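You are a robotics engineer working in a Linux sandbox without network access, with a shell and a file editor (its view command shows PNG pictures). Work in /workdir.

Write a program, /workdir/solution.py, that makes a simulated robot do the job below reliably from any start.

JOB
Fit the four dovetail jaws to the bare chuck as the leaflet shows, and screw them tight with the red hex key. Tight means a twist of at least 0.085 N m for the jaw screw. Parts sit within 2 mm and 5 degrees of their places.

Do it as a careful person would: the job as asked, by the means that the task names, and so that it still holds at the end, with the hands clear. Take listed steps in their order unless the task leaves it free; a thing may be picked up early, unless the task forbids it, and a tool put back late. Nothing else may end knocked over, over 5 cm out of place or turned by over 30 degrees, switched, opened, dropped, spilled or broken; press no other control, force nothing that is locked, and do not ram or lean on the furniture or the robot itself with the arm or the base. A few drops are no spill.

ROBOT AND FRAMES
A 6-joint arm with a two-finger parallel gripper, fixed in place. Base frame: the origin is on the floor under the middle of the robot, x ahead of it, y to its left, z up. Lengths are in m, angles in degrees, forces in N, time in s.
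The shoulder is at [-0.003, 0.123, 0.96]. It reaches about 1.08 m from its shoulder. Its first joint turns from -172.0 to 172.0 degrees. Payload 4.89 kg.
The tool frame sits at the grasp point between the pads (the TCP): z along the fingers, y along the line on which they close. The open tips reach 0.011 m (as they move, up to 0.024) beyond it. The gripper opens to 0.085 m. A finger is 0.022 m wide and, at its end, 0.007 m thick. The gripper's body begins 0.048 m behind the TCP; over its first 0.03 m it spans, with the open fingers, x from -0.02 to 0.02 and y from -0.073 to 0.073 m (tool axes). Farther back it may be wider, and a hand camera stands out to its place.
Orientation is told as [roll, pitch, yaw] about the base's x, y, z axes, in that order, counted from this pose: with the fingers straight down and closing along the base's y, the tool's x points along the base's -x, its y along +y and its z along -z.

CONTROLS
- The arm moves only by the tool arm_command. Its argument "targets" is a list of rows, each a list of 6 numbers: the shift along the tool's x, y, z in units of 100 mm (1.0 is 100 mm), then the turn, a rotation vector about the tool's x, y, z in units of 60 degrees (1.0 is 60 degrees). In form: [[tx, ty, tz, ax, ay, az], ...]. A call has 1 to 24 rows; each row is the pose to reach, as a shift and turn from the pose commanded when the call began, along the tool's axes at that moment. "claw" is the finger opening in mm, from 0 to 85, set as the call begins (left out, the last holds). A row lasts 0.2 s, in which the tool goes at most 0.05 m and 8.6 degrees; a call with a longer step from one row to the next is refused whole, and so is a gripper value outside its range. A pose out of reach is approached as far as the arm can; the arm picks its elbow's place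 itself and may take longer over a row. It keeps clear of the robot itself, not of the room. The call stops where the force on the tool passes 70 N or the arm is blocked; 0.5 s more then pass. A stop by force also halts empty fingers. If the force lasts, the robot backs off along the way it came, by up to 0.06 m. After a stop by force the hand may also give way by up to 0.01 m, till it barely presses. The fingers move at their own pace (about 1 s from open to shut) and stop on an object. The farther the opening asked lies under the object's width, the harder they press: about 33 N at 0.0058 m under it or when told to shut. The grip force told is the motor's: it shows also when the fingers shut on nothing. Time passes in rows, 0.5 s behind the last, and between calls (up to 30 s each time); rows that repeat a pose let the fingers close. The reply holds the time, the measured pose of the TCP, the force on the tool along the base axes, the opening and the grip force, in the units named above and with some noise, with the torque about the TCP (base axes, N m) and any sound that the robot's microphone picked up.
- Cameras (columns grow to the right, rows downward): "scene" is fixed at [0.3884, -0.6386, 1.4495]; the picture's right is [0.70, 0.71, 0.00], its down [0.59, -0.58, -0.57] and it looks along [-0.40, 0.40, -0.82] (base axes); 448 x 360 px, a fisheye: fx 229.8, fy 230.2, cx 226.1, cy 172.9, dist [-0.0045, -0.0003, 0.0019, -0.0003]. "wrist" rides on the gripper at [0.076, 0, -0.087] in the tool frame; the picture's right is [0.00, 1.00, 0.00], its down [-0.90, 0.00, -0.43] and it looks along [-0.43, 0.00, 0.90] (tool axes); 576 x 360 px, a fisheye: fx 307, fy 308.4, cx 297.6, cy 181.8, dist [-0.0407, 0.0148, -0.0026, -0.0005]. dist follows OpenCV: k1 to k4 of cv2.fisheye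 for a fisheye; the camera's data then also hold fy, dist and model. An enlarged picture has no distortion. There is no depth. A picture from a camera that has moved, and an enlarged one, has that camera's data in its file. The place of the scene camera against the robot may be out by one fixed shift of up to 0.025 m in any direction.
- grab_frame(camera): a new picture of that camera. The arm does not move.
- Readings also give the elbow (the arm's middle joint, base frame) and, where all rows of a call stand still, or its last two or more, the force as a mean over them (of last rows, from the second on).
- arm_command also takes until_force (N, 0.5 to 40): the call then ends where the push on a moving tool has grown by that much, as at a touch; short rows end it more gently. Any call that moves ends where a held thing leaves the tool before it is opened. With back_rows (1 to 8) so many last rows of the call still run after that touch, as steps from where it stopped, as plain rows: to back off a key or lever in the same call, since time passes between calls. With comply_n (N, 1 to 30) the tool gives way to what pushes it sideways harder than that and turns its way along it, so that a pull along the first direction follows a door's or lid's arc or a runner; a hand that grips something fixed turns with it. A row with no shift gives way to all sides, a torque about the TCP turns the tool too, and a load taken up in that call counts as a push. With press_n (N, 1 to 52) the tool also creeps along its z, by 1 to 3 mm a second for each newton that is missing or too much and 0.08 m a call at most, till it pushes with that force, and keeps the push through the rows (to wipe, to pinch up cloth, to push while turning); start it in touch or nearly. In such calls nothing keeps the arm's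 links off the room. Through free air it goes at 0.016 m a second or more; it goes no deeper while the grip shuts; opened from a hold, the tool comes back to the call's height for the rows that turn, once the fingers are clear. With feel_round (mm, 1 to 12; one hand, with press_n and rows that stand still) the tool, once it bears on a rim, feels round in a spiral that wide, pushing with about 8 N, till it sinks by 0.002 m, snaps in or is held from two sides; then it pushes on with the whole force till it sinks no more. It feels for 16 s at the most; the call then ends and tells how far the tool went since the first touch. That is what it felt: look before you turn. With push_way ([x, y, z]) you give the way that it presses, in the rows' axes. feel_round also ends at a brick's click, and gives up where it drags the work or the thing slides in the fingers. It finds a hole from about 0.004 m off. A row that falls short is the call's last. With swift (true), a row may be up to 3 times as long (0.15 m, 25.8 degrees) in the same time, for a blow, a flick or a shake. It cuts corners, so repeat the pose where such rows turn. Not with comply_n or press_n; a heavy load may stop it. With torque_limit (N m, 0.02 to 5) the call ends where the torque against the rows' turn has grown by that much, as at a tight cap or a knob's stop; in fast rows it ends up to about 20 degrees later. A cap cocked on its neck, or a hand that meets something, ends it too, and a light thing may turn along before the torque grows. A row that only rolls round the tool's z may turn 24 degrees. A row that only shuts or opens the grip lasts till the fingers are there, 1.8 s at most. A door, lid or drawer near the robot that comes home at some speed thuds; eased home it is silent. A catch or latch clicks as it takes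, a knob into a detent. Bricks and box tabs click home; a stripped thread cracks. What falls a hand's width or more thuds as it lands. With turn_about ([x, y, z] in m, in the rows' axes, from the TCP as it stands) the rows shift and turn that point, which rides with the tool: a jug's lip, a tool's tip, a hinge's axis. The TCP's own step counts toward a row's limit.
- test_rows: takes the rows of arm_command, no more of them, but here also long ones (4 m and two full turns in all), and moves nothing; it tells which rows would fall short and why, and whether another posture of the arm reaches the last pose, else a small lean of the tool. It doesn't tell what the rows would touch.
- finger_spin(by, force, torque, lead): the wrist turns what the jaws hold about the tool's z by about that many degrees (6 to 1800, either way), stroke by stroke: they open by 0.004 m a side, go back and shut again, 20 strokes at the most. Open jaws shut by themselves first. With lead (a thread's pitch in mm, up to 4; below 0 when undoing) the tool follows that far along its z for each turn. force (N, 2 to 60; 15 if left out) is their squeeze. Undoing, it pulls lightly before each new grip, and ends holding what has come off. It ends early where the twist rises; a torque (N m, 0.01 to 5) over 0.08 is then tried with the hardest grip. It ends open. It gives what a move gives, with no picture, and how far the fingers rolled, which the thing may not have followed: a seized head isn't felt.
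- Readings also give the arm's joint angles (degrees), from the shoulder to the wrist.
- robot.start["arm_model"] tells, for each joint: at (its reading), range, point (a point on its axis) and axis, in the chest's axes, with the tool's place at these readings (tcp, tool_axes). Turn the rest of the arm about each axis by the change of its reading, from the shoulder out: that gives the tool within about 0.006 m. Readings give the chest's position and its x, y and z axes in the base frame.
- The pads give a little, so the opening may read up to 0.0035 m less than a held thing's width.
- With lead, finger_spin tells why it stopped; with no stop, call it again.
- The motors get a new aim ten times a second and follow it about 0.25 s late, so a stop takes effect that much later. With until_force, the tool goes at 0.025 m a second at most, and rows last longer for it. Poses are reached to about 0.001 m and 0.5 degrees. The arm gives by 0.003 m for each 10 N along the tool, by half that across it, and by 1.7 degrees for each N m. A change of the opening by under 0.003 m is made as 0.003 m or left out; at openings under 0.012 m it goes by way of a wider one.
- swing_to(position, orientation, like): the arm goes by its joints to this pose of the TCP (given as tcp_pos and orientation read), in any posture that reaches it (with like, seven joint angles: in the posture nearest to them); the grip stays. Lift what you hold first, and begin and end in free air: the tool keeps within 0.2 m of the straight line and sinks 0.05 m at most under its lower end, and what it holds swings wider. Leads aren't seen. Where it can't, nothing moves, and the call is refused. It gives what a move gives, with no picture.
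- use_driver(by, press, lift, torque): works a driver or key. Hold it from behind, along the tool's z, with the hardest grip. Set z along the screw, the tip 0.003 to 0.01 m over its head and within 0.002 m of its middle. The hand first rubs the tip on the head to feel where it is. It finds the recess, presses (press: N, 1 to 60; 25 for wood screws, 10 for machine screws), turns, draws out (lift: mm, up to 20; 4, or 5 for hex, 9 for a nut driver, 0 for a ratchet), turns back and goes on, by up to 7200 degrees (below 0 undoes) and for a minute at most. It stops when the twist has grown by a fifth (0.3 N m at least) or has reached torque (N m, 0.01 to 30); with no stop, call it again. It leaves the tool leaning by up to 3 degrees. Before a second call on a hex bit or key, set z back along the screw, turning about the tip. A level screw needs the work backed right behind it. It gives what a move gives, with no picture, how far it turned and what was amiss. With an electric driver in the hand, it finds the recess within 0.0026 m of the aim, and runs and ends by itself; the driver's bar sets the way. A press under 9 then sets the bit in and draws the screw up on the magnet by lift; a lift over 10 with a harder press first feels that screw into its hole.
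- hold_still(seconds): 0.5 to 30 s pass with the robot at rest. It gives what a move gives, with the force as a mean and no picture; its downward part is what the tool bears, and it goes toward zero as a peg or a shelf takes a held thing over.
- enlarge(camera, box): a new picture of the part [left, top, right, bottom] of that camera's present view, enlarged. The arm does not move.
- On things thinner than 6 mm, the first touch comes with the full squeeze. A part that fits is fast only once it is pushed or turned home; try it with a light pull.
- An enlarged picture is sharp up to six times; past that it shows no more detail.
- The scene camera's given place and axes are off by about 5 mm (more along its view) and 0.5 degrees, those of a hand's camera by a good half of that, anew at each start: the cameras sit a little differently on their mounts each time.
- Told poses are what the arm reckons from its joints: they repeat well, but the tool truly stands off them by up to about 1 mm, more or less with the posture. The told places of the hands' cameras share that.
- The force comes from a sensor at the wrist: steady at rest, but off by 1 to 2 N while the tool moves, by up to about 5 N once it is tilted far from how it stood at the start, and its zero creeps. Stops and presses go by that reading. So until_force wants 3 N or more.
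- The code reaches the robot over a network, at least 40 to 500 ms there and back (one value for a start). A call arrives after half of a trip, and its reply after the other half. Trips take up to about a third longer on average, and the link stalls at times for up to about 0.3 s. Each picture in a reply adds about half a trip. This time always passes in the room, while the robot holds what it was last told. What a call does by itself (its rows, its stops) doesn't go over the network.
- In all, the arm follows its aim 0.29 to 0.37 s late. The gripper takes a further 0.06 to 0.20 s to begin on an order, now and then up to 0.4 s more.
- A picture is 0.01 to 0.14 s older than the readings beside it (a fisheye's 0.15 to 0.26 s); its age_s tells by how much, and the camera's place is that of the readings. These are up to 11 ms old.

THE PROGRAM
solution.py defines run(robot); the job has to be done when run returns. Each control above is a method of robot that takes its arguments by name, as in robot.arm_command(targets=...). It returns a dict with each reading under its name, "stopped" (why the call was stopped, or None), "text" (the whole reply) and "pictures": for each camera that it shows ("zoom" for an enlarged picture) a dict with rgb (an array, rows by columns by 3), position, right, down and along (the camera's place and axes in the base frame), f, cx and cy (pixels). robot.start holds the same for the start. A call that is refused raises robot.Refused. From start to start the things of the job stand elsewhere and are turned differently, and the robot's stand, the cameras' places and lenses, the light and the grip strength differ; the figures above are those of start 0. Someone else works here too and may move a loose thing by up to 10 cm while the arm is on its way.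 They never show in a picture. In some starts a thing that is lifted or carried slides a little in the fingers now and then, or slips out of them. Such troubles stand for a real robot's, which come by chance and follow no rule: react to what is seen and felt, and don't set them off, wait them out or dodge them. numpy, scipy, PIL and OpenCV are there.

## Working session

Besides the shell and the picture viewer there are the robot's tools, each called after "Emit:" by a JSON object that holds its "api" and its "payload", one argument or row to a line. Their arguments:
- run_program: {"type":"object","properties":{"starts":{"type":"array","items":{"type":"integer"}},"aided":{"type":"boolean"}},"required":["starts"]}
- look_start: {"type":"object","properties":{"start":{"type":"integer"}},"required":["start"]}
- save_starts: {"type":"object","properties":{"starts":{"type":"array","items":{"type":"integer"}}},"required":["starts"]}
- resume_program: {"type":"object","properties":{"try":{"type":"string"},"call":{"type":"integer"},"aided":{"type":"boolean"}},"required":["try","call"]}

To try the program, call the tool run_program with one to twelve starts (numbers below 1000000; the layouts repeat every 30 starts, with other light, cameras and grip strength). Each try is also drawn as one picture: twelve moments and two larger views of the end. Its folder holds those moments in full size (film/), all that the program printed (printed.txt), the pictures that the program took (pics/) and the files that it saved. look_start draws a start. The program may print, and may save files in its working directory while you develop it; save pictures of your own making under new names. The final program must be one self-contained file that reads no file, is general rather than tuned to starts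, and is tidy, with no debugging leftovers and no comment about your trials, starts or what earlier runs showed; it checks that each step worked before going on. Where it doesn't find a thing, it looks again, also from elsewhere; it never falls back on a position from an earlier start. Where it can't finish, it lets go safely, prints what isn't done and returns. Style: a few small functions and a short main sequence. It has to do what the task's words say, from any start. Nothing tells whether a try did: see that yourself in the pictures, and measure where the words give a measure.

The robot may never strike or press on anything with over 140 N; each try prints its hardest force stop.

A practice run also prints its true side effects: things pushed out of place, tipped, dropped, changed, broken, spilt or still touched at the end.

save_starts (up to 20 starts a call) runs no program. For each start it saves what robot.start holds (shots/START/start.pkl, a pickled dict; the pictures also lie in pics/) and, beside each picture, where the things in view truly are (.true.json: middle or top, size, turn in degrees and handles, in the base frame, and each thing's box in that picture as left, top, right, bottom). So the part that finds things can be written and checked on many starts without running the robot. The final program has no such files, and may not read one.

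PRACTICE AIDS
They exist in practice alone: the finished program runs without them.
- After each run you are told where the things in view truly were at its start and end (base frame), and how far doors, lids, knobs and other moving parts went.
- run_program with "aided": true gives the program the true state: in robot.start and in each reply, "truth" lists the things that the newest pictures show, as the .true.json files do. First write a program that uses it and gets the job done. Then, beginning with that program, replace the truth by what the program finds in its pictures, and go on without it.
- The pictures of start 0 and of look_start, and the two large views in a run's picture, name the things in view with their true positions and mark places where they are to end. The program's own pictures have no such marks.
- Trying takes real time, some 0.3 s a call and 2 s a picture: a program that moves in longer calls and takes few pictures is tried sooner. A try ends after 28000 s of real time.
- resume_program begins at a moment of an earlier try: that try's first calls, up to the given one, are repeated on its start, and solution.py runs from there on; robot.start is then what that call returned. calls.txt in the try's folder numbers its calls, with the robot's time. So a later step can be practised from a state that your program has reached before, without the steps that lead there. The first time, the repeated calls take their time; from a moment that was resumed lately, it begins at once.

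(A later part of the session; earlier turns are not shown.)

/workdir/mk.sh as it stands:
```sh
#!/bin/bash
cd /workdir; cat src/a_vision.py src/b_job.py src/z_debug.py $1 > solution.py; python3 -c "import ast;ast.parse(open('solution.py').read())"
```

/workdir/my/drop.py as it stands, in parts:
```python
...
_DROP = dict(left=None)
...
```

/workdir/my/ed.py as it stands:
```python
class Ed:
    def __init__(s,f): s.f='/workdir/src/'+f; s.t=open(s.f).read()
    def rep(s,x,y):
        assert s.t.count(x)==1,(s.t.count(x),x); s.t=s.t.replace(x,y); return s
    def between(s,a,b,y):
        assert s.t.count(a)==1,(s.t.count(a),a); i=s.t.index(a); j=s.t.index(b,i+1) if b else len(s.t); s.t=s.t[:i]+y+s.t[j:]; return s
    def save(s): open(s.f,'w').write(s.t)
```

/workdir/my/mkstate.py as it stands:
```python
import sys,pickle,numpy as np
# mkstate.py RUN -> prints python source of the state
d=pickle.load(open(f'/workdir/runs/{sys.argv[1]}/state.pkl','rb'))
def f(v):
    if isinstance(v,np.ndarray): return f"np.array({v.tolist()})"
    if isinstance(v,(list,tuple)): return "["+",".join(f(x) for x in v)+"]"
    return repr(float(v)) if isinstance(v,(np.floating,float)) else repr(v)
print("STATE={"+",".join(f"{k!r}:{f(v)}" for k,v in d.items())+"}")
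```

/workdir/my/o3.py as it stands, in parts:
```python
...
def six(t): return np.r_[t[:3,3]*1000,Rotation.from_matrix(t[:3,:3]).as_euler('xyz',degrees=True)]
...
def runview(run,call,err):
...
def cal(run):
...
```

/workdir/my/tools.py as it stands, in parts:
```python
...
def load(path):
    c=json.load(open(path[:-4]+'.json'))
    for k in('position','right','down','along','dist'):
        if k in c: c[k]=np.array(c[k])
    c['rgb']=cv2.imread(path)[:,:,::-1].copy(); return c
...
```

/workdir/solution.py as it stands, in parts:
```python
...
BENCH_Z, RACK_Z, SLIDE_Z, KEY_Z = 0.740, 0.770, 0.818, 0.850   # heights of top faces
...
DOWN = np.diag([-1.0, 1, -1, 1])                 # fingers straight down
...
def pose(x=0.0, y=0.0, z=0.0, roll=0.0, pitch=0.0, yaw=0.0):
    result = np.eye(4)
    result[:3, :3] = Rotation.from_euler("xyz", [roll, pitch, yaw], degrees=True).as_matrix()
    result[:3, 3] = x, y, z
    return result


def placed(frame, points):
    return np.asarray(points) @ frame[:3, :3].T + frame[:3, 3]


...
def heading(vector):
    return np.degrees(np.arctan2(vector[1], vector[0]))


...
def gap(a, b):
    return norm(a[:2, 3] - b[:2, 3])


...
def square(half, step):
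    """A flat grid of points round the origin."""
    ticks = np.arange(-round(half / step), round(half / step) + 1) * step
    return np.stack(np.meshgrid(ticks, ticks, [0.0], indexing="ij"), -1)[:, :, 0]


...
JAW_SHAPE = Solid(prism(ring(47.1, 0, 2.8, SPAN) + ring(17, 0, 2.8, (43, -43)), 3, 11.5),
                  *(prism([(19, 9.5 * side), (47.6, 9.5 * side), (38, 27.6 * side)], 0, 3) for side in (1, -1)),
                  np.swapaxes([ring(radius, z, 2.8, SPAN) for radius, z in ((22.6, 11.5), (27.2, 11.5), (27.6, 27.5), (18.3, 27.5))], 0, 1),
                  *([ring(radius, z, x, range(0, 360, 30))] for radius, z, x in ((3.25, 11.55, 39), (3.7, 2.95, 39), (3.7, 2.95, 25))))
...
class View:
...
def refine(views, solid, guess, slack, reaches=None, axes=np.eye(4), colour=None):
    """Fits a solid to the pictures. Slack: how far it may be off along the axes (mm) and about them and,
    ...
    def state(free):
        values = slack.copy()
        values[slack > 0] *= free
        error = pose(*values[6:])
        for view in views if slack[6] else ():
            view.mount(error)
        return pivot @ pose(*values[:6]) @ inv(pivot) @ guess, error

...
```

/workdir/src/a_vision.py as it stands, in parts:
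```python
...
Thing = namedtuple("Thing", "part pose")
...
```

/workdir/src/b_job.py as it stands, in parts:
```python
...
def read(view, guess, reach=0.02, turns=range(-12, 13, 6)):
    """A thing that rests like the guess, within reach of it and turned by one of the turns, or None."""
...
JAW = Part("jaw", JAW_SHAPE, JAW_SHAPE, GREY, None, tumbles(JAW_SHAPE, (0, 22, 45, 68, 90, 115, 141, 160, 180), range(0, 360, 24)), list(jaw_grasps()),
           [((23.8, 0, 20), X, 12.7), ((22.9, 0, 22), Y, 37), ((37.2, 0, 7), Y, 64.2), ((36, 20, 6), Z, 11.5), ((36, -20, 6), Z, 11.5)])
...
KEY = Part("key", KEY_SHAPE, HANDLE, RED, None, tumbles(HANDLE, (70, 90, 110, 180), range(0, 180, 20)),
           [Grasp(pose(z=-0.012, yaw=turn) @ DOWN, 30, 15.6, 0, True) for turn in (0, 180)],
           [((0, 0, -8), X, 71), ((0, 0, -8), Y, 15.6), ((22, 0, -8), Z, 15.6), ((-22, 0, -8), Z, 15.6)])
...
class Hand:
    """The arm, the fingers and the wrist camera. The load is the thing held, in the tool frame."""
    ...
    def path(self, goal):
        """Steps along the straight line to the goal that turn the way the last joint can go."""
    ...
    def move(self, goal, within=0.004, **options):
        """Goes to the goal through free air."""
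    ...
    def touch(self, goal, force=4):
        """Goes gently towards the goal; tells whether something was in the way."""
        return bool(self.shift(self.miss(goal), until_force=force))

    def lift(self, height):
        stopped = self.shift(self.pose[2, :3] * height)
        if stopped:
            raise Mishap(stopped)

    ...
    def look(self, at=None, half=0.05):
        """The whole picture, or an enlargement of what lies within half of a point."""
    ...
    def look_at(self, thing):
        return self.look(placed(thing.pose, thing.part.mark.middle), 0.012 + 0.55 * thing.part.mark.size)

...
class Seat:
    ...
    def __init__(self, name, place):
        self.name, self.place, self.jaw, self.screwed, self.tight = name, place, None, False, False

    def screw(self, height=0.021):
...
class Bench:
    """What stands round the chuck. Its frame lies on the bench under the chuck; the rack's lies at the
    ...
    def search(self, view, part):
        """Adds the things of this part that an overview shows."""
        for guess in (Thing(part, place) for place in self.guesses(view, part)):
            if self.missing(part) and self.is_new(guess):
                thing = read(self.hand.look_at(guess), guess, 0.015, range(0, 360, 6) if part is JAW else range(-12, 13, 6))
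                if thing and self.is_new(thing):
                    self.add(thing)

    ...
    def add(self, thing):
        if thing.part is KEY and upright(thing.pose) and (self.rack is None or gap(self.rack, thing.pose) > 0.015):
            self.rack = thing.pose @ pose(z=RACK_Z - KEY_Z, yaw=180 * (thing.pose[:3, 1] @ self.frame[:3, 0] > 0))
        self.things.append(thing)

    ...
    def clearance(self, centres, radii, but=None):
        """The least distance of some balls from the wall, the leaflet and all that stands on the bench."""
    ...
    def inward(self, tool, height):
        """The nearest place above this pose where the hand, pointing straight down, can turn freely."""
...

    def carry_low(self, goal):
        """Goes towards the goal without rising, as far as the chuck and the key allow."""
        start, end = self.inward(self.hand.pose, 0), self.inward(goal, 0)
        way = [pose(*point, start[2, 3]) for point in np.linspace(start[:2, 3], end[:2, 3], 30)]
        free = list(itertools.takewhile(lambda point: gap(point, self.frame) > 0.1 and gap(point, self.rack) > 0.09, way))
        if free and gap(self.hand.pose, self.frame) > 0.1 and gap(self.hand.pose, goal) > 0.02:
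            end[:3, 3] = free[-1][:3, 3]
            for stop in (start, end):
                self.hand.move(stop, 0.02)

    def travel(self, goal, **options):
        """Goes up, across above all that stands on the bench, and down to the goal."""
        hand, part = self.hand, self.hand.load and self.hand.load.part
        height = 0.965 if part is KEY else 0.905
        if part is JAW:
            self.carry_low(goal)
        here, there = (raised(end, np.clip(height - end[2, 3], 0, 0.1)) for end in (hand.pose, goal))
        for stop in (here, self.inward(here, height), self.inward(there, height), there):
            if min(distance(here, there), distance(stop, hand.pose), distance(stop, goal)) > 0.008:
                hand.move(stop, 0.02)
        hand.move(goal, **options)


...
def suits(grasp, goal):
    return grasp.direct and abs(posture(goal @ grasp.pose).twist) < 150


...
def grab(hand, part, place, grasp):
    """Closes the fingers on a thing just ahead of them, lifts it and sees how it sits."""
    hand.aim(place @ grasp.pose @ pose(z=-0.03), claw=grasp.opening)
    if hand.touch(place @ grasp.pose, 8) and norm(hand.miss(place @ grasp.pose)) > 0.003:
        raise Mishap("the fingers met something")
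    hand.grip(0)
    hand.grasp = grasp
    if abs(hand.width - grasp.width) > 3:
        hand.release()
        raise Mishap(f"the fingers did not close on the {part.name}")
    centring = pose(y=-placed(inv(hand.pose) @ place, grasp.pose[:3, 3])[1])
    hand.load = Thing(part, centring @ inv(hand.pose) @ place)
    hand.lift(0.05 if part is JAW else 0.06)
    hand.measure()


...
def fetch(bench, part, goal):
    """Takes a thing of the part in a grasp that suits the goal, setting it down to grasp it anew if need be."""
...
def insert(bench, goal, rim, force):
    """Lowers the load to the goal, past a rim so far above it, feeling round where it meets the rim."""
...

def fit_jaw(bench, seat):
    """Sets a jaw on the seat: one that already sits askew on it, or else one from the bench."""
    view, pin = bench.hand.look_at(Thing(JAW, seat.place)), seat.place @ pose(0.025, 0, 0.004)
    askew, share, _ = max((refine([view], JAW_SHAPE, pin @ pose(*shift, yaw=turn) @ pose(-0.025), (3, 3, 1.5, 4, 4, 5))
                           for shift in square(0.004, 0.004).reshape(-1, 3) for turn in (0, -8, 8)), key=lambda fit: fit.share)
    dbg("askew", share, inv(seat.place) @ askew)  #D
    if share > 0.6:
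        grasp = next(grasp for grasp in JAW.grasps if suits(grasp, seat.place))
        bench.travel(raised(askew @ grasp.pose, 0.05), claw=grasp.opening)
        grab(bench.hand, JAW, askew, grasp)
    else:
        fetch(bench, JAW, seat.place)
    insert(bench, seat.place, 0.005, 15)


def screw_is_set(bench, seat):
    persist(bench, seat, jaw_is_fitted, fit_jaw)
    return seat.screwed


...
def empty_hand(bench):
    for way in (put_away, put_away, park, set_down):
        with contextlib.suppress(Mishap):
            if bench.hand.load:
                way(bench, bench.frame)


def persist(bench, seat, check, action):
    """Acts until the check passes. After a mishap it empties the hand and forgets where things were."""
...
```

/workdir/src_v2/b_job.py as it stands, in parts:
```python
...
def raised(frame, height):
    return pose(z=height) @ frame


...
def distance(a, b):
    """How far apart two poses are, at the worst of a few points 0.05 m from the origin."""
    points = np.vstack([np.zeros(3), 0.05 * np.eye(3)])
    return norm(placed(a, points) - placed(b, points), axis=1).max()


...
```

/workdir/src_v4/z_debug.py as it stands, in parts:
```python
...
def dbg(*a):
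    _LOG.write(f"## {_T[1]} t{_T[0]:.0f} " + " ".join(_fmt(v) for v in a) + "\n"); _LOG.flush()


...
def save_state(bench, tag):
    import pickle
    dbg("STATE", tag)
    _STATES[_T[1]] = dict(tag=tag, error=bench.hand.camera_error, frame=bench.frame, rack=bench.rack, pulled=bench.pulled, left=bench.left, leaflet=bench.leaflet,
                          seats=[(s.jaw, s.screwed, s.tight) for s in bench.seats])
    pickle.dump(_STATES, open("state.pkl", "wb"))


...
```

```bash
cd /workdir; python3 - <<'E'
import sys; sys.path.insert(0,'my')
from ed import Ed
e=Ed('b_job.py')
e.between('    def carry_low','        here, there =','''    def carry_low(self, goal):
        """Takes a jaw towards the goal without rising, as far as the way is free; tells whether that is all the way."""
        start, end = self.inward(self.hand.pose, 0), self.inward(goal, 0)
        way = np.linspace(start[:3, 3], (*end[:2, 3], start[2, 3]), 30)
        free = list(itertools.takewhile(lambda point: self.clearance(point[None], 0.047) > 0, way))
        if free and gap(self.hand.pose, goal) > 0.02:
            end[:3, 3] = free[-1]
            for stop in (start, end):
                if distance(self.hand.pose, stop) > 0.008:
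                    self.hand.move(stop, 0.02)
        return len(free) == len(way)

    def travel(self, goal, **options):
        """Goes up, across above all that stands on the bench, and down to the goal."""
        hand, part = self.hand, self.hand.load and self.hand.load.part
        if part is JAW and self.carry_low(goal):
            return hand.move(goal)
        height = 0.965 if part is KEY else 0.905
''')
e.rep("hand.lift(0.05 if part is JAW else 0.06)","hand.lift(0.055)")
e.save()
open('my/mkresume.py','w').write('''import sys,pickle,numpy as np
# mkresume.py RUN CALL [dropkey] -> my/resume.py
d=pickle.load(open(f'/workdir/runs/{sys.argv[1]}/state.pkl','rb')); s=d[max(k for k in d if k<=int(sys.argv[2]))]
def f(v):
    if isinstance(v,np.ndarray): return f"np.array({v.tolist()})"
    if isinstance(v,(list,tuple)): return "["+",".join(f(x) for x in v)+"]"
    return repr(float(v)) if isinstance(v,(np.floating,float)) else repr(v.item() if isinstance(v,np.bool_) else v)
src=open('/workdir/my/drop.py').read()+"\\nSTATE={"+",".join(f"{k!r}:{f(v)}" for k,v in s.items())+"}\\n"+"""

def restore(robot):
    robot.start = robot.hold_still(seconds=0.5)
    hand = Hand(robot); hand.camera_error = STATE["error"]; hand.first = hand.look()
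    overview, limits = Bench.overview, Bench.measure_limits
    Bench.overview = Bench.measure_limits = lambda *a: None
    bench = Bench(hand, raised(STATE["frame"], SLIDE_Z - BENCH_Z))
    Bench.overview, Bench.measure_limits = overview, limits
    bench.rack, bench.pulled, bench.left, bench.leaflet = STATE["rack"], STATE["pulled"], STATE["left"], STATE["leaflet"]
    bench.vacated = STATE.get("vacated", [])
    for seat, s in zip(bench.seats, STATE["seats"]): seat.jaw, seat.screwed, seat.tight = s
    return bench

def step(bench, seat, check, action, drop=None):
    _DROP["left"] = drop
    try:
        persist(bench, seat, check, action); dbg("STEP OK", action.__name__, drop); return True
    except Defeat as d:
        dbg("DEFEAT", action.__name__, d); empty_hand(bench)

def drop_key(bench, far):
    def act(bench, _):
        fetch(bench, KEY, bench.rack)
        _DROP["left"] = far; _DROP["key"] = True
        bench.travel(pose(*placed(bench.frame, (-0.09, 0.11, 0.235)), yaw=heading(bench.frame[:, 0])) @ DOWN)
        bench.hand.touch(bench.hand.pose)
    _DROP.pop("key", None)
    step(bench, None, lambda *a: "key" in _DROP, act)
    return step(bench, None, key_is_back, put_key_back)

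def _run(robot):
    bench = restore(robot)
"""+"".join("    "+l+"\\n" for l in sys.argv[3].split(";;"))
open('/workdir/my/resume.py','w').write(src)
''')
s=open('src/z_debug.py').read().replace("leaflet=bench.leaflet,","leaflet=bench.leaflet, vacated=list(bench.vacated),"); open('src/z_debug.py','w').write(s)
E
cat > my/t33.py <<'E'
import sys,os; os.chdir('/tmp'); sys.path.insert(0,'/workdir'); sys.path.insert(0,'/workdir/my')
from o3 import six,cal,runview,pickle,time,re,draw,mont,glob
from solution import *
from multiprocessing import Pool
def go(c):
    R,k,name,sh=c; ch,err=cal(R); v=runview(R,k,err); place=ch@pose(z=-.003,yaw=dict(right=-90,left=90,far=0,near=180)[name]); t0=time.time()
    pin=place@pose(.025,0,.004)
    f=max((refine([v], JAW_SHAPE, pin @ pose(*shift, yaw=turn) @ pose(-0.025), (3, 3, 1.5, 4, 4, 5)) for shift in square(0.004, 0.004).reshape(-1, 3) for turn in (0, -8, 8)), key=lambda fit: fit.share)
    return f'{R[9:]}:{k}{name[0]} {sh}>{f.share:.2f}'+(f' {six(inv(place)@f.pose)} {time.time()-t0:.0f}s' if f.share>.5 else '')
C=[]
for d in sorted(glob.glob('/workdir/runs/021*'))+sorted(glob.glob('/workdir/runs/019*')):
    seen=set()
    for l in open(d+'/log.txt'):
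        w=l.split()
        if ' inspect ' in l and (float(w[5])<.6 and w[4] not in seen or d.endswith('31') and w[1]=='169'): seen.add(w[4]); C.append((os.path.basename(d),int(w[1]),w[4],w[5]))
with Pool(2) as Q: print('; '.join(Q.map(go,C,1)))
E
./mk.sh; cd my; OMP_NUM_THREADS=1 python3 t33.py
```

```text
16:20r 0.295>0.37; 16:172l 0.299>0.35; 16:387f 0.189>0.34; 31:20r 0.258>0.39; 31:169r 0.734>0.93 [ 0.72 -2.68  3.37 -0.13  0.46  6.31] 2s; 32:20r 0.434>0.56 [ 3.6   0.53  8.55 -0.16  6.54 -8.64] 2s; 32:116l 0.398>0.60 [3.37 0.46 8.82 0.04 8.23 0.32] 2s; 32:232f 0.419>0.54 [-5.75  4.48  4.5   0.87 -0.9  -6.16] 2s; 32:443n 0.504>0.67 [3.56 0.16 9.49 0.65 9.   1.63] 2s; 35:22r 0.303>0.48; 35:154l 0.369>0.50 [3.75 0.13 8.22 2.65 6.84 0.58] 2s; 35:450f 0.349>0.48; 36:20r 0.320>0.44; 36:162l 0.348>0.48; 36:292f 0.274>0.40; 36:325n 0.357>0.48; 37:20r 0.303>0.39; 37:257l 0.332>0.54 [ 3.51 -0.14  7.72 -0.76  7.11 -0.52] 2s; 37:525f 0.313>0.42; 37:778n 0.307>0.49; 10:24r 0.344>0.54 [ 3.91 -0.21  8.34 -2.94  8.3  -9.36] 2s; 10:66l 0.410>0.48; 10:96f 0.366>0.49; 10:126n 0.410>0.55 [ 3.67 -0.93 11.3   3.69 13.43  6.93] 2s; 11:20r 0.275>0.37; 11:63l 0.365>0.44; 11:93f 0.180>0.33; 11:124n 0.311>0.44; 12:26r 0.287>0.42; 12:69l 0.320>0.39; 12:96f 0.229>0.32; 12:123n 0.303>0.47; 14:23r 0.398>0.52 [ 4.14 -0.08  8.67  0.95  7.6   2.44] 2s; 14:62l 0.480>0.54 [ 3.82 -0.61  7.92 -0.04  6.89  0.31] 2s; 14:95f 0.394>0.50 [-8.68 -0.76  7.49  4.8   6.45  1.02] 2s; 14:125n 0.398>0.58 [ 3.76 -0.65 10.63 -0.95 10.94 -0.3 ] 2s; 15:20r 0.340>0.42; 15:56l 0.357>0.49; 15:86f 0.206>0.39; 15:114n 0.352>0.45; 17:20r 0.270>0.42; 17:70l 0.328>0.50; 17:100f 0.189>0.34; 17:164n 0.316>0.45; 18:20r 0.254>0.37; 18:59l 0.340>0.44; 18:92f 0.196>0.35; 18:122n 0.299>0.43; 19:20r 0.287>0.46; 19:65l 0.348>0.53 [ 3.2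  -0.07  8.22  0.63  8.15 -0.12] 2s; 19:92f 0.304>0.44; 19:122n 0.348>0.50; 4:20r 0.295>0.37; 4:63l 0.336>0.47; 4:93f 0.246>0.36; 4:124n 0.316>0.43; 6:26r 0.279>0.43; 6:68l 0.340>0.44; 6:100f 0.225>0.30; 6:178n 0.299>0.46; 8:20r 0.291>0.44; 8:63l 0.377>0.42; 8:121f 0.197>0.37; 8:153n 0.295>0.40
```

```bash
cd /workdir; grep -h " inspect " runs/019*/log.txt runs/020*/log.txt runs/021*/log.txt | awk '$6>0.45{print $6}' | sort -n | awk '{printf "%.2f\n", $1}' | uniq -c | awk '{printf "%s:%s ", $2,$1}'; echo; grep -h " inspect " runs/019*/log.txt  runs/021*/log.txt | awk '$NF!="False"{print $NF}' | sort -n | awk '{printf "%.1f\n", $1}' | uniq -c | awk '{printf "%s:%s ", $2,$1}'
python3 - <<'E'
import sys; sys.path.insert(0,'my')
from ed import Ed
e=Ed('b_job.py')
e.rep('''        self.name, self.place, self.jaw, self.screwed, self.tight = name, place, None, False, False
''','''        self.name, self.place, self.jaw = name, place, None
        self.tried = self.screwed = self.tight = False
''')
e.between('def fit_jaw(','def screw_is_set','''def jaw_askew(bench, seat):
    """The pose of a jaw that sits askew on this seat, or None."""
    view, pin = bench.hand.look_at(Thing(JAW, seat.place)), seat.place @ pose(0.025, 0, 0.004)
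    jaw, share, _ = max((refine([view], JAW_SHAPE, pin @ pose(*shift, yaw=turn) @ pose(-0.025), (3, 3, 1.5, 4, 4, 5))
                         for shift in square(0.004, 0.004).reshape(-1, 3) for turn in (0, -8, 8)), key=lambda fit: fit.share)
    dbg("askew", share, inv(seat.place) @ jaw)  #D
    return jaw if share > 0.68 else None


def fit_jaw(bench, seat):
    """Sets a jaw on the seat: one that was left askew on it, or else one from the bench."""
    askew, seat.tried = jaw_askew(bench, seat) if seat.tried else None, False
    if askew is None:
        seat.tried = True
        fetch(bench, JAW, seat.place)
    else:
        grasp = next(grasp for grasp in JAW.grasps if suits(grasp, seat.place))
        bench.travel(raised(askew @ grasp.pose, 0.05), claw=grasp.opening)
        grab(bench.hand, JAW, askew, grasp)
        seat.tried = True
    insert(bench, seat.place, 0.005, 15)


''')
e.save()
E
python3 my/mkresume.py 021_start36 640 "bench.vacated=[inv(bench.rack)@pose(x,y,.783,yaw=171.9) for x,y in ((.7191,.0563),(.6276,.069))];;for seat in bench.seats[2:]: step(bench,seat,screw_is_set,set_screw);;drop_key(bench,0.16)"; ./mk.sh my/resume.py; grep -n "read screw" runs/021_start36/log.txt | tail -12 | cut -c1-100
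```

```text
0.47:5 0.48:1 0.49:1 0.50:4 0.51:1 0.63:1 0.64:1 0.65:1 0.66:3 0.68:1 0.69:2 0.70:1 0.71:6 0.72:2 0.73:5 0.74:9 0.75:4 0.77:5 0.78:9 0.79:3 0.80:8 0.81:1 0.82:5 0.83:3 0.84:6 0.86:7 0.87:5 0.88:7 0.89:11 0.90:7 0.91:14 0.92:11 0.93:15 0.94:7 0.95:5 0.96:7 0.97:5 0.98:1 
0.1:16 0.2:83 0.3:2 0.5:1 0.6:6 0.7:35 802:## 583 t1364 read screw 0.384 0.212 <717.6 67.7 783.0 0.0 0.0 171.9>
804:## 584 t1364 read screw 0.393 0.209 <761.7 61.6 783.0 0.0 0.0 171.9>
808:## 587 t1366 read screw 0.440 0.299 <674.7 75.3 783.0 0.0 0.0 171.9>
810:## 588 t1366 read screw 0.413 0.279 <719.1 68.9 783.0 0.0 0.0 171.9>
812:## 589 t1366 read screw 0.424 0.294 <763.8 63.0 783.0 0.0 0.0 171.9>
816:## 592 t1369 read screw 0.545 0.556 <676.8 65.7 783.0 0.0 0.0 171.9>
818:## 593 t1369 read screw 0.520 0.667 <721.0 59.0 783.0 0.0 0.0 171.9>
820:## 594 t1369 read screw 0.474 0.650 <766.1 52.5 783.0 0.0 0.0 171.9>
824:## 597 t1372 read screw 0.383 0.417 <673.1 64.9 783.0 0.0 0.0 171.9>
826:## 598 t1372 read screw 0.324 0.381 <717.3 58.2 783.0 0.0 0.0 171.9>
828:## 599 t1372 read screw 0.322 0.123 <762.9 59.5 783.0 0.0 0.0 171.9>
850:## 615 t1441 read screw 0.814 0.821 <629.3 69.7 783.0 0.0 0.0 -8.1>
```

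```bash
cd /workdir/my; cat > t34.py <<'E'
import glob,re,os
import numpy as np
T={True:[],False:[]}
for d in sorted(glob.glob('/workdir/runs/019*')+glob.glob('/workdir/runs/02*')):
    L=open(d+'/log.txt').read().split('\n'); known=None; z=0
    for i,l in enumerate(L):
        m=re.search(r' p\[.*?, .*?, (.*?)\]',l)
        if m: z=float(m[1])
        if ' read screw' in l and 'jaw [' in L[i-1]+L[i-2]+L[i-3] or ' read screw' in l and 'rack' in L[i-1]:
            w=l.replace('<','').split(); p=np.array(w[7:9],float)/1000
            near=[x for x in L[max(0,i-6):i+6] if re.match(r'\d+ (enl|gra)',x)]
            S=[np.array(eval(c)) for x in near for c in re.findall(r'screw (\[.*?\]) y\S+ t[0-4] ',x)]
            T[any(np.linalg.norm(s[:2]-p)<.008 and abs(s[2]-.774)<.003 for s in S)].append((float(w[5]),float(w[6]),z,os.path.basename(d)[:3]+d.split('start')[1],w[1]))
for k in T:
    for hi in (0,1):
        R=sorted([t for t in T[k] if (t[2]>1)==hi and (k or t[1]>.5)],reverse=not k); print(k,'high' if hi else 'low',len(R),[(t[0],t[1],t[3],t[4]) for t in R[:9]])
E
python3 t34.py
```

```text
Traceback (most recent call last):
  File "/workdir/my/t34.py", line 12, in <module>
    S=[np.array(eval(c)) for x in near for c in re.findall(r'screw (\[.*?\]) y\S+ t[0-4] ',x)]
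                ~~~~^^^
  File "<string>", line 1
    [0.758, 0.3, 0.744] y174.0 t78 z[0.735, 0.753]; screw [0.777, 0.102, 0.757]
                        ^^^^
SyntaxError: invalid syntax
```

Emit:
{"api": "resume_program", "payload": {
  "try": "021_start36",
  "call": 640,
  "aided": true
}}

```text
start 36: the program ran to its end; ended at 1963 s after 349 calls; force stops 0; side effects: none; picture: runs/022_start36/film.png
truly, at the start (base frame, m): dovetail jaw middle [0.921, 0.209, 0.753], turned 95.0 degrees; dovetail jaw middle [0.651, 0.257, 0.753], turned -35.0 degrees; dovetail jaw middle [0.674, 0.405, 0.753], turned -64.0 degrees; dovetail jaw middle [0.762, 0.432, 0.753], turned 135.0 degrees; jaw screw middle [0.629, 0.07, 0.774], turned 172.0 degrees; jaw screw middle [0.675, 0.064, 0.774], turned 172.0 degrees; jaw screw middle [0.72, 0.058, 0.774], turned 172.0 degrees; jaw screw middle [0.766, 0.052, 0.774], turned 172.0 degrees; purpleheart ring box middle [0.62, -0.135, 0.76], turned -90.0 degrees; postal carton left bottom flap middle [0.645, -0.27, 0.748], turned to 0.0 degrees (shut 90.0, open 0.0); walnut napkin ring middle [0.705, -0.135, 0.756], turned -90.0 degrees; miniature volcano bowl middle [0.62, -0.05, 0.751], turned -70.0 degrees; postal carton front bottom flap middle [0.641, -0.3, 0.742], turned to 0.0 degrees (shut 90.0, open 0.0); cherry egg cup middle [0.705, -0.05, 0.76], turned -90.0 degrees; postal carton left wall middle [0.73, -0.27, 0.748], turned to 2.0 degrees (shut 90.0, open 0.0); address label middle [0.85, -0.1, 0.815], turned -90.0 degrees
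truly, at the end (base frame, m): dovetail jaw middle [0.78, 0.257, 0.829], turned 90.0 degrees; dovetail jaw middle [0.78, 0.192, 0.829], turned -90.0 degrees; dovetail jaw middle [0.748, 0.225, 0.829], turned 180.0 degrees; dovetail jaw middle [0.813, 0.225, 0.829], turned 0.0 degrees; jaw screw middle [0.741, 0.225, 0.827], turned -29.0 degrees; red hex key middle [0.615, 0.167, 0.748], turned 19.0 degrees; screw rack middle [0.722, 0.057, 0.758], turned -97.0 degrees
truly, parts that move: postal carton left bottom flap turns from 90 (shut) to 0 (open) degrees: 0 at the start, 0 to 0 on the way, 0 at the end; postal carton front bottom flap turns from 90 (shut) to 0 (open) degrees: 0 at the start, 0 to 0 on the way, 0 at the end; postal carton left wall turns from 90 (shut) to 0 (open) degrees: 2 at the start, 2 to 2 on the way, 2 at the end; postal carton left top flap turns from 90 (shut) to 0 (open) degrees: 0 at the start, 0 to 0 on the way, 0 at the end
Trying again: the thing slipped out of the fingers.
```

```bash
cd /workdir; grep "^##" runs/022_start36/log.txt | grep -vE "read|study" | awk '!/hunt/ || $9>0.45' | cut -c4-170; sed -i 's/screw (\\\[\.\*?\\\])/screw (\\[[^]]*\\])/' my/t34.py; python3 my/t34.py
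```

```text
5 t1480 inspect far 0.776 <-0.4 -0.1 0.0 0.0 0.0 -0.1> 0.193
43 t1526 hunt screw (0.806 0.109 0.748) 0.698 <811.5 105.5 746.3 -20.1 69.8 -81.8> 71.091 0.738
43 t1526 plan screw 34.935 <811.5 105.5 748.4 -20.1 69.8 -81.8> <808.0 110.8 767.9 180.0 -10.0 -52.8> 21.700 79.617
55 t1553 measure screw (0.750 0.750) <0.7 0.5 1.1 -0.0 -1.3 0.3>
55 t1553 homes () 80.943
55 t1553 park screw -1.981 <611.4 185.7 744.8 -90.0 60.0 89.8> 80.943
103 t1614 hunt screw (0.620 0.183 0.748) 0.722 <614.5 183.5 745.0 8.9 72.6 -167.8> 72.839 0.737
103 t1614 plan screw 21.704 <614.5 183.5 747.9 8.9 72.6 -167.8> <612.5 183.3 766.8 -180.0 40.0 -176.3> 21.700 32.820
115 t1640 measure screw (0.830 0.830) <1.2 0.3 -0.2 0.4 -0.1 0.2>
115 t1640 homes (7.319 7.418 7.424 7.427) 32.905
121 t1649 measure screw (0.810 0.810) <1.5 0.3 -0.6 0.4 -0.0 0.2>
128 t1657 touch screw (-3.332 -0.028 4.951)
129 t1675 felt (2.128 0.053 2.454)
138 t1685 plan screw 1.769 <629.2 66.8 783.0 0.0 0.0 171.9> <634.1 66.1 802.0 -180.0 0.0 171.9> 20 0.000
147 t1697 measure screw (0.660 0.660) <-0.5 0.1 0.0 0.1 -0.7 0.0>
151 t1702 measure screw (0.700 0.700) <-0.4 0.1 -0.1 0.1 -0.9 0.0>
158 t1711 touch screw (0.121 -0.562 1.467)
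159 t1712 felt (0.021 -0.495 1.466)
163 t1716 inspect far 0.762 <-0.7 -0.1 0.0 0.0 0.0 -0.6> 0.741
163 t1716 STEP OK set_screw None
165 t1718 inspect near 0.930 <0.3 0.6 0.0 0.0 0.0 -0.4> 0.164
203 t1761 hunt screw (0.700 0.213 0.748) 0.550 <693.7 215.8 741.4 153.6 58.5 -47.1> 117.857 0.737
203 t1761 plan screw 32.716 <693.7 215.8 744.0 153.6 58.5 -47.1> <692.7 215.6 765.9 180.0 10.0 170.1> 21.700 108.659
215 t1786 measure screw (0.380 0.540) <-0.2 0.1 3.8 0.1 -0.7 0.1>
215 t1786 homes () 108.959
215 t1786 park screw -1.985 <611.4 185.7 744.8 90.0 59.9 -90.2> 108.959
263 t1845 hunt screw (0.616 0.182 0.748) 0.736 <609.0 184.8 746.0 7.9 70.2 -171.3> 70.417 0.737
263 t1845 plan screw 20.971 <609.0 184.8 748.6 7.9 70.2 -171.3> <604.6 184.7 765.4 -180.0 40.0 -178.8> 21.700 30.395
275 t1871 measure screw (0.360 0.940) <2.0 0.2 4.1 0.0 -5.9 -0.1>
275 t1871 homes (2.338 2.338 2.430 2.430) 36.307
281 t1879 measure screw (0.970 0.970) <2.6 0.1 3.7 0.0 -6.8 -0.1>
288 t1888 touch screw (3.188 0.052 -3.377)
289 t1889 felt (3.208 -0.082 -3.402)
298 t1899 plan screw 1.768 <629.6 66.3 783.0 0.0 0.0 171.9> <624.6 67.0 802.0 -180.0 0.0 171.9> 20 0.000
310 t1914 measure screw (0.750 0.750) <0.4 0.3 0.7 0.3 -0.8 -0.4>
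314 t1919 measure screw (0.640 0.640) <0.9 0.4 1.4 0.4 -2.1 -0.4>
321 t1928 touch screw (0.396 -0.513 -0.030)
322 t1929 felt (0.396 -0.513 -0.030)
326 t1934 inspect near 0.873 <0.1 0.3 0.0 0.0 0.0 -0.4> 0.814
326 t1934 STEP OK set_screw None
326 t1934 plan key 0.297 <819.9 42.3 850.0 0.0 0.0 82.3> <819.9 42.3 838.0 180.0 0.0 -97.7> 30 0.000
339 t1952 measure key (0.890 0.890) <-0.4 0.7 0.8 0.9 -0.7 -0.3>
342 t1956 DROP key <784.1 124.1 979.1 -0.7 -0.2 60.5>
342 t1956 MISHAP the thing slipped out of the fingers
343 t1956 STEP OK act None
349 t1962 STEP OK put_key_back None
True low 83 [(0.767, 0.817, '0198', '285'), (0.768, 0.85, '02034', '88'), (0.769, 0.85, '0198', '195'), (0.77, 0.842, '01919', '182'), (0.77, 0.86, '01918', '163'), (0.77, 0.898, '02034', '129'), (0.771, 0.776, '01917', '308'), (0.772, 0.814, '01911', '260'), (0.772, 0.828, '01911', '168')]
True high 92 [(0.554, 0.686, '02033', '167'), (0.555, 0.75, '02033', '166'), (0.647, 0.785, '02041', '170'), (0.652, 0.754, '01911', '164'), (0.655, 0.846, '01915', '174'), (0.663, 0.828, '01917', '205'), (0.668, 0.825, '01910', '168'), (0.675, 0.844, '01915', '173'), (0.676, 0.875, '02038', '74')]
False low 0 []
False high 25 [(0.546, 0.583, '02236', '249'), (0.545, 0.639, '02236', '29'), (0.545, 0.556, '02136', '592'), (0.543, 0.722, '02236', '89'), (0.537, 0.556, '02236', '189'), (0.524, 0.611, '02236', '250'), (0.523, 0.639, '02236', '30'), (0.522, 0.667, '02236', '190'), (0.52, 0.694, '02236', '90')]
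```

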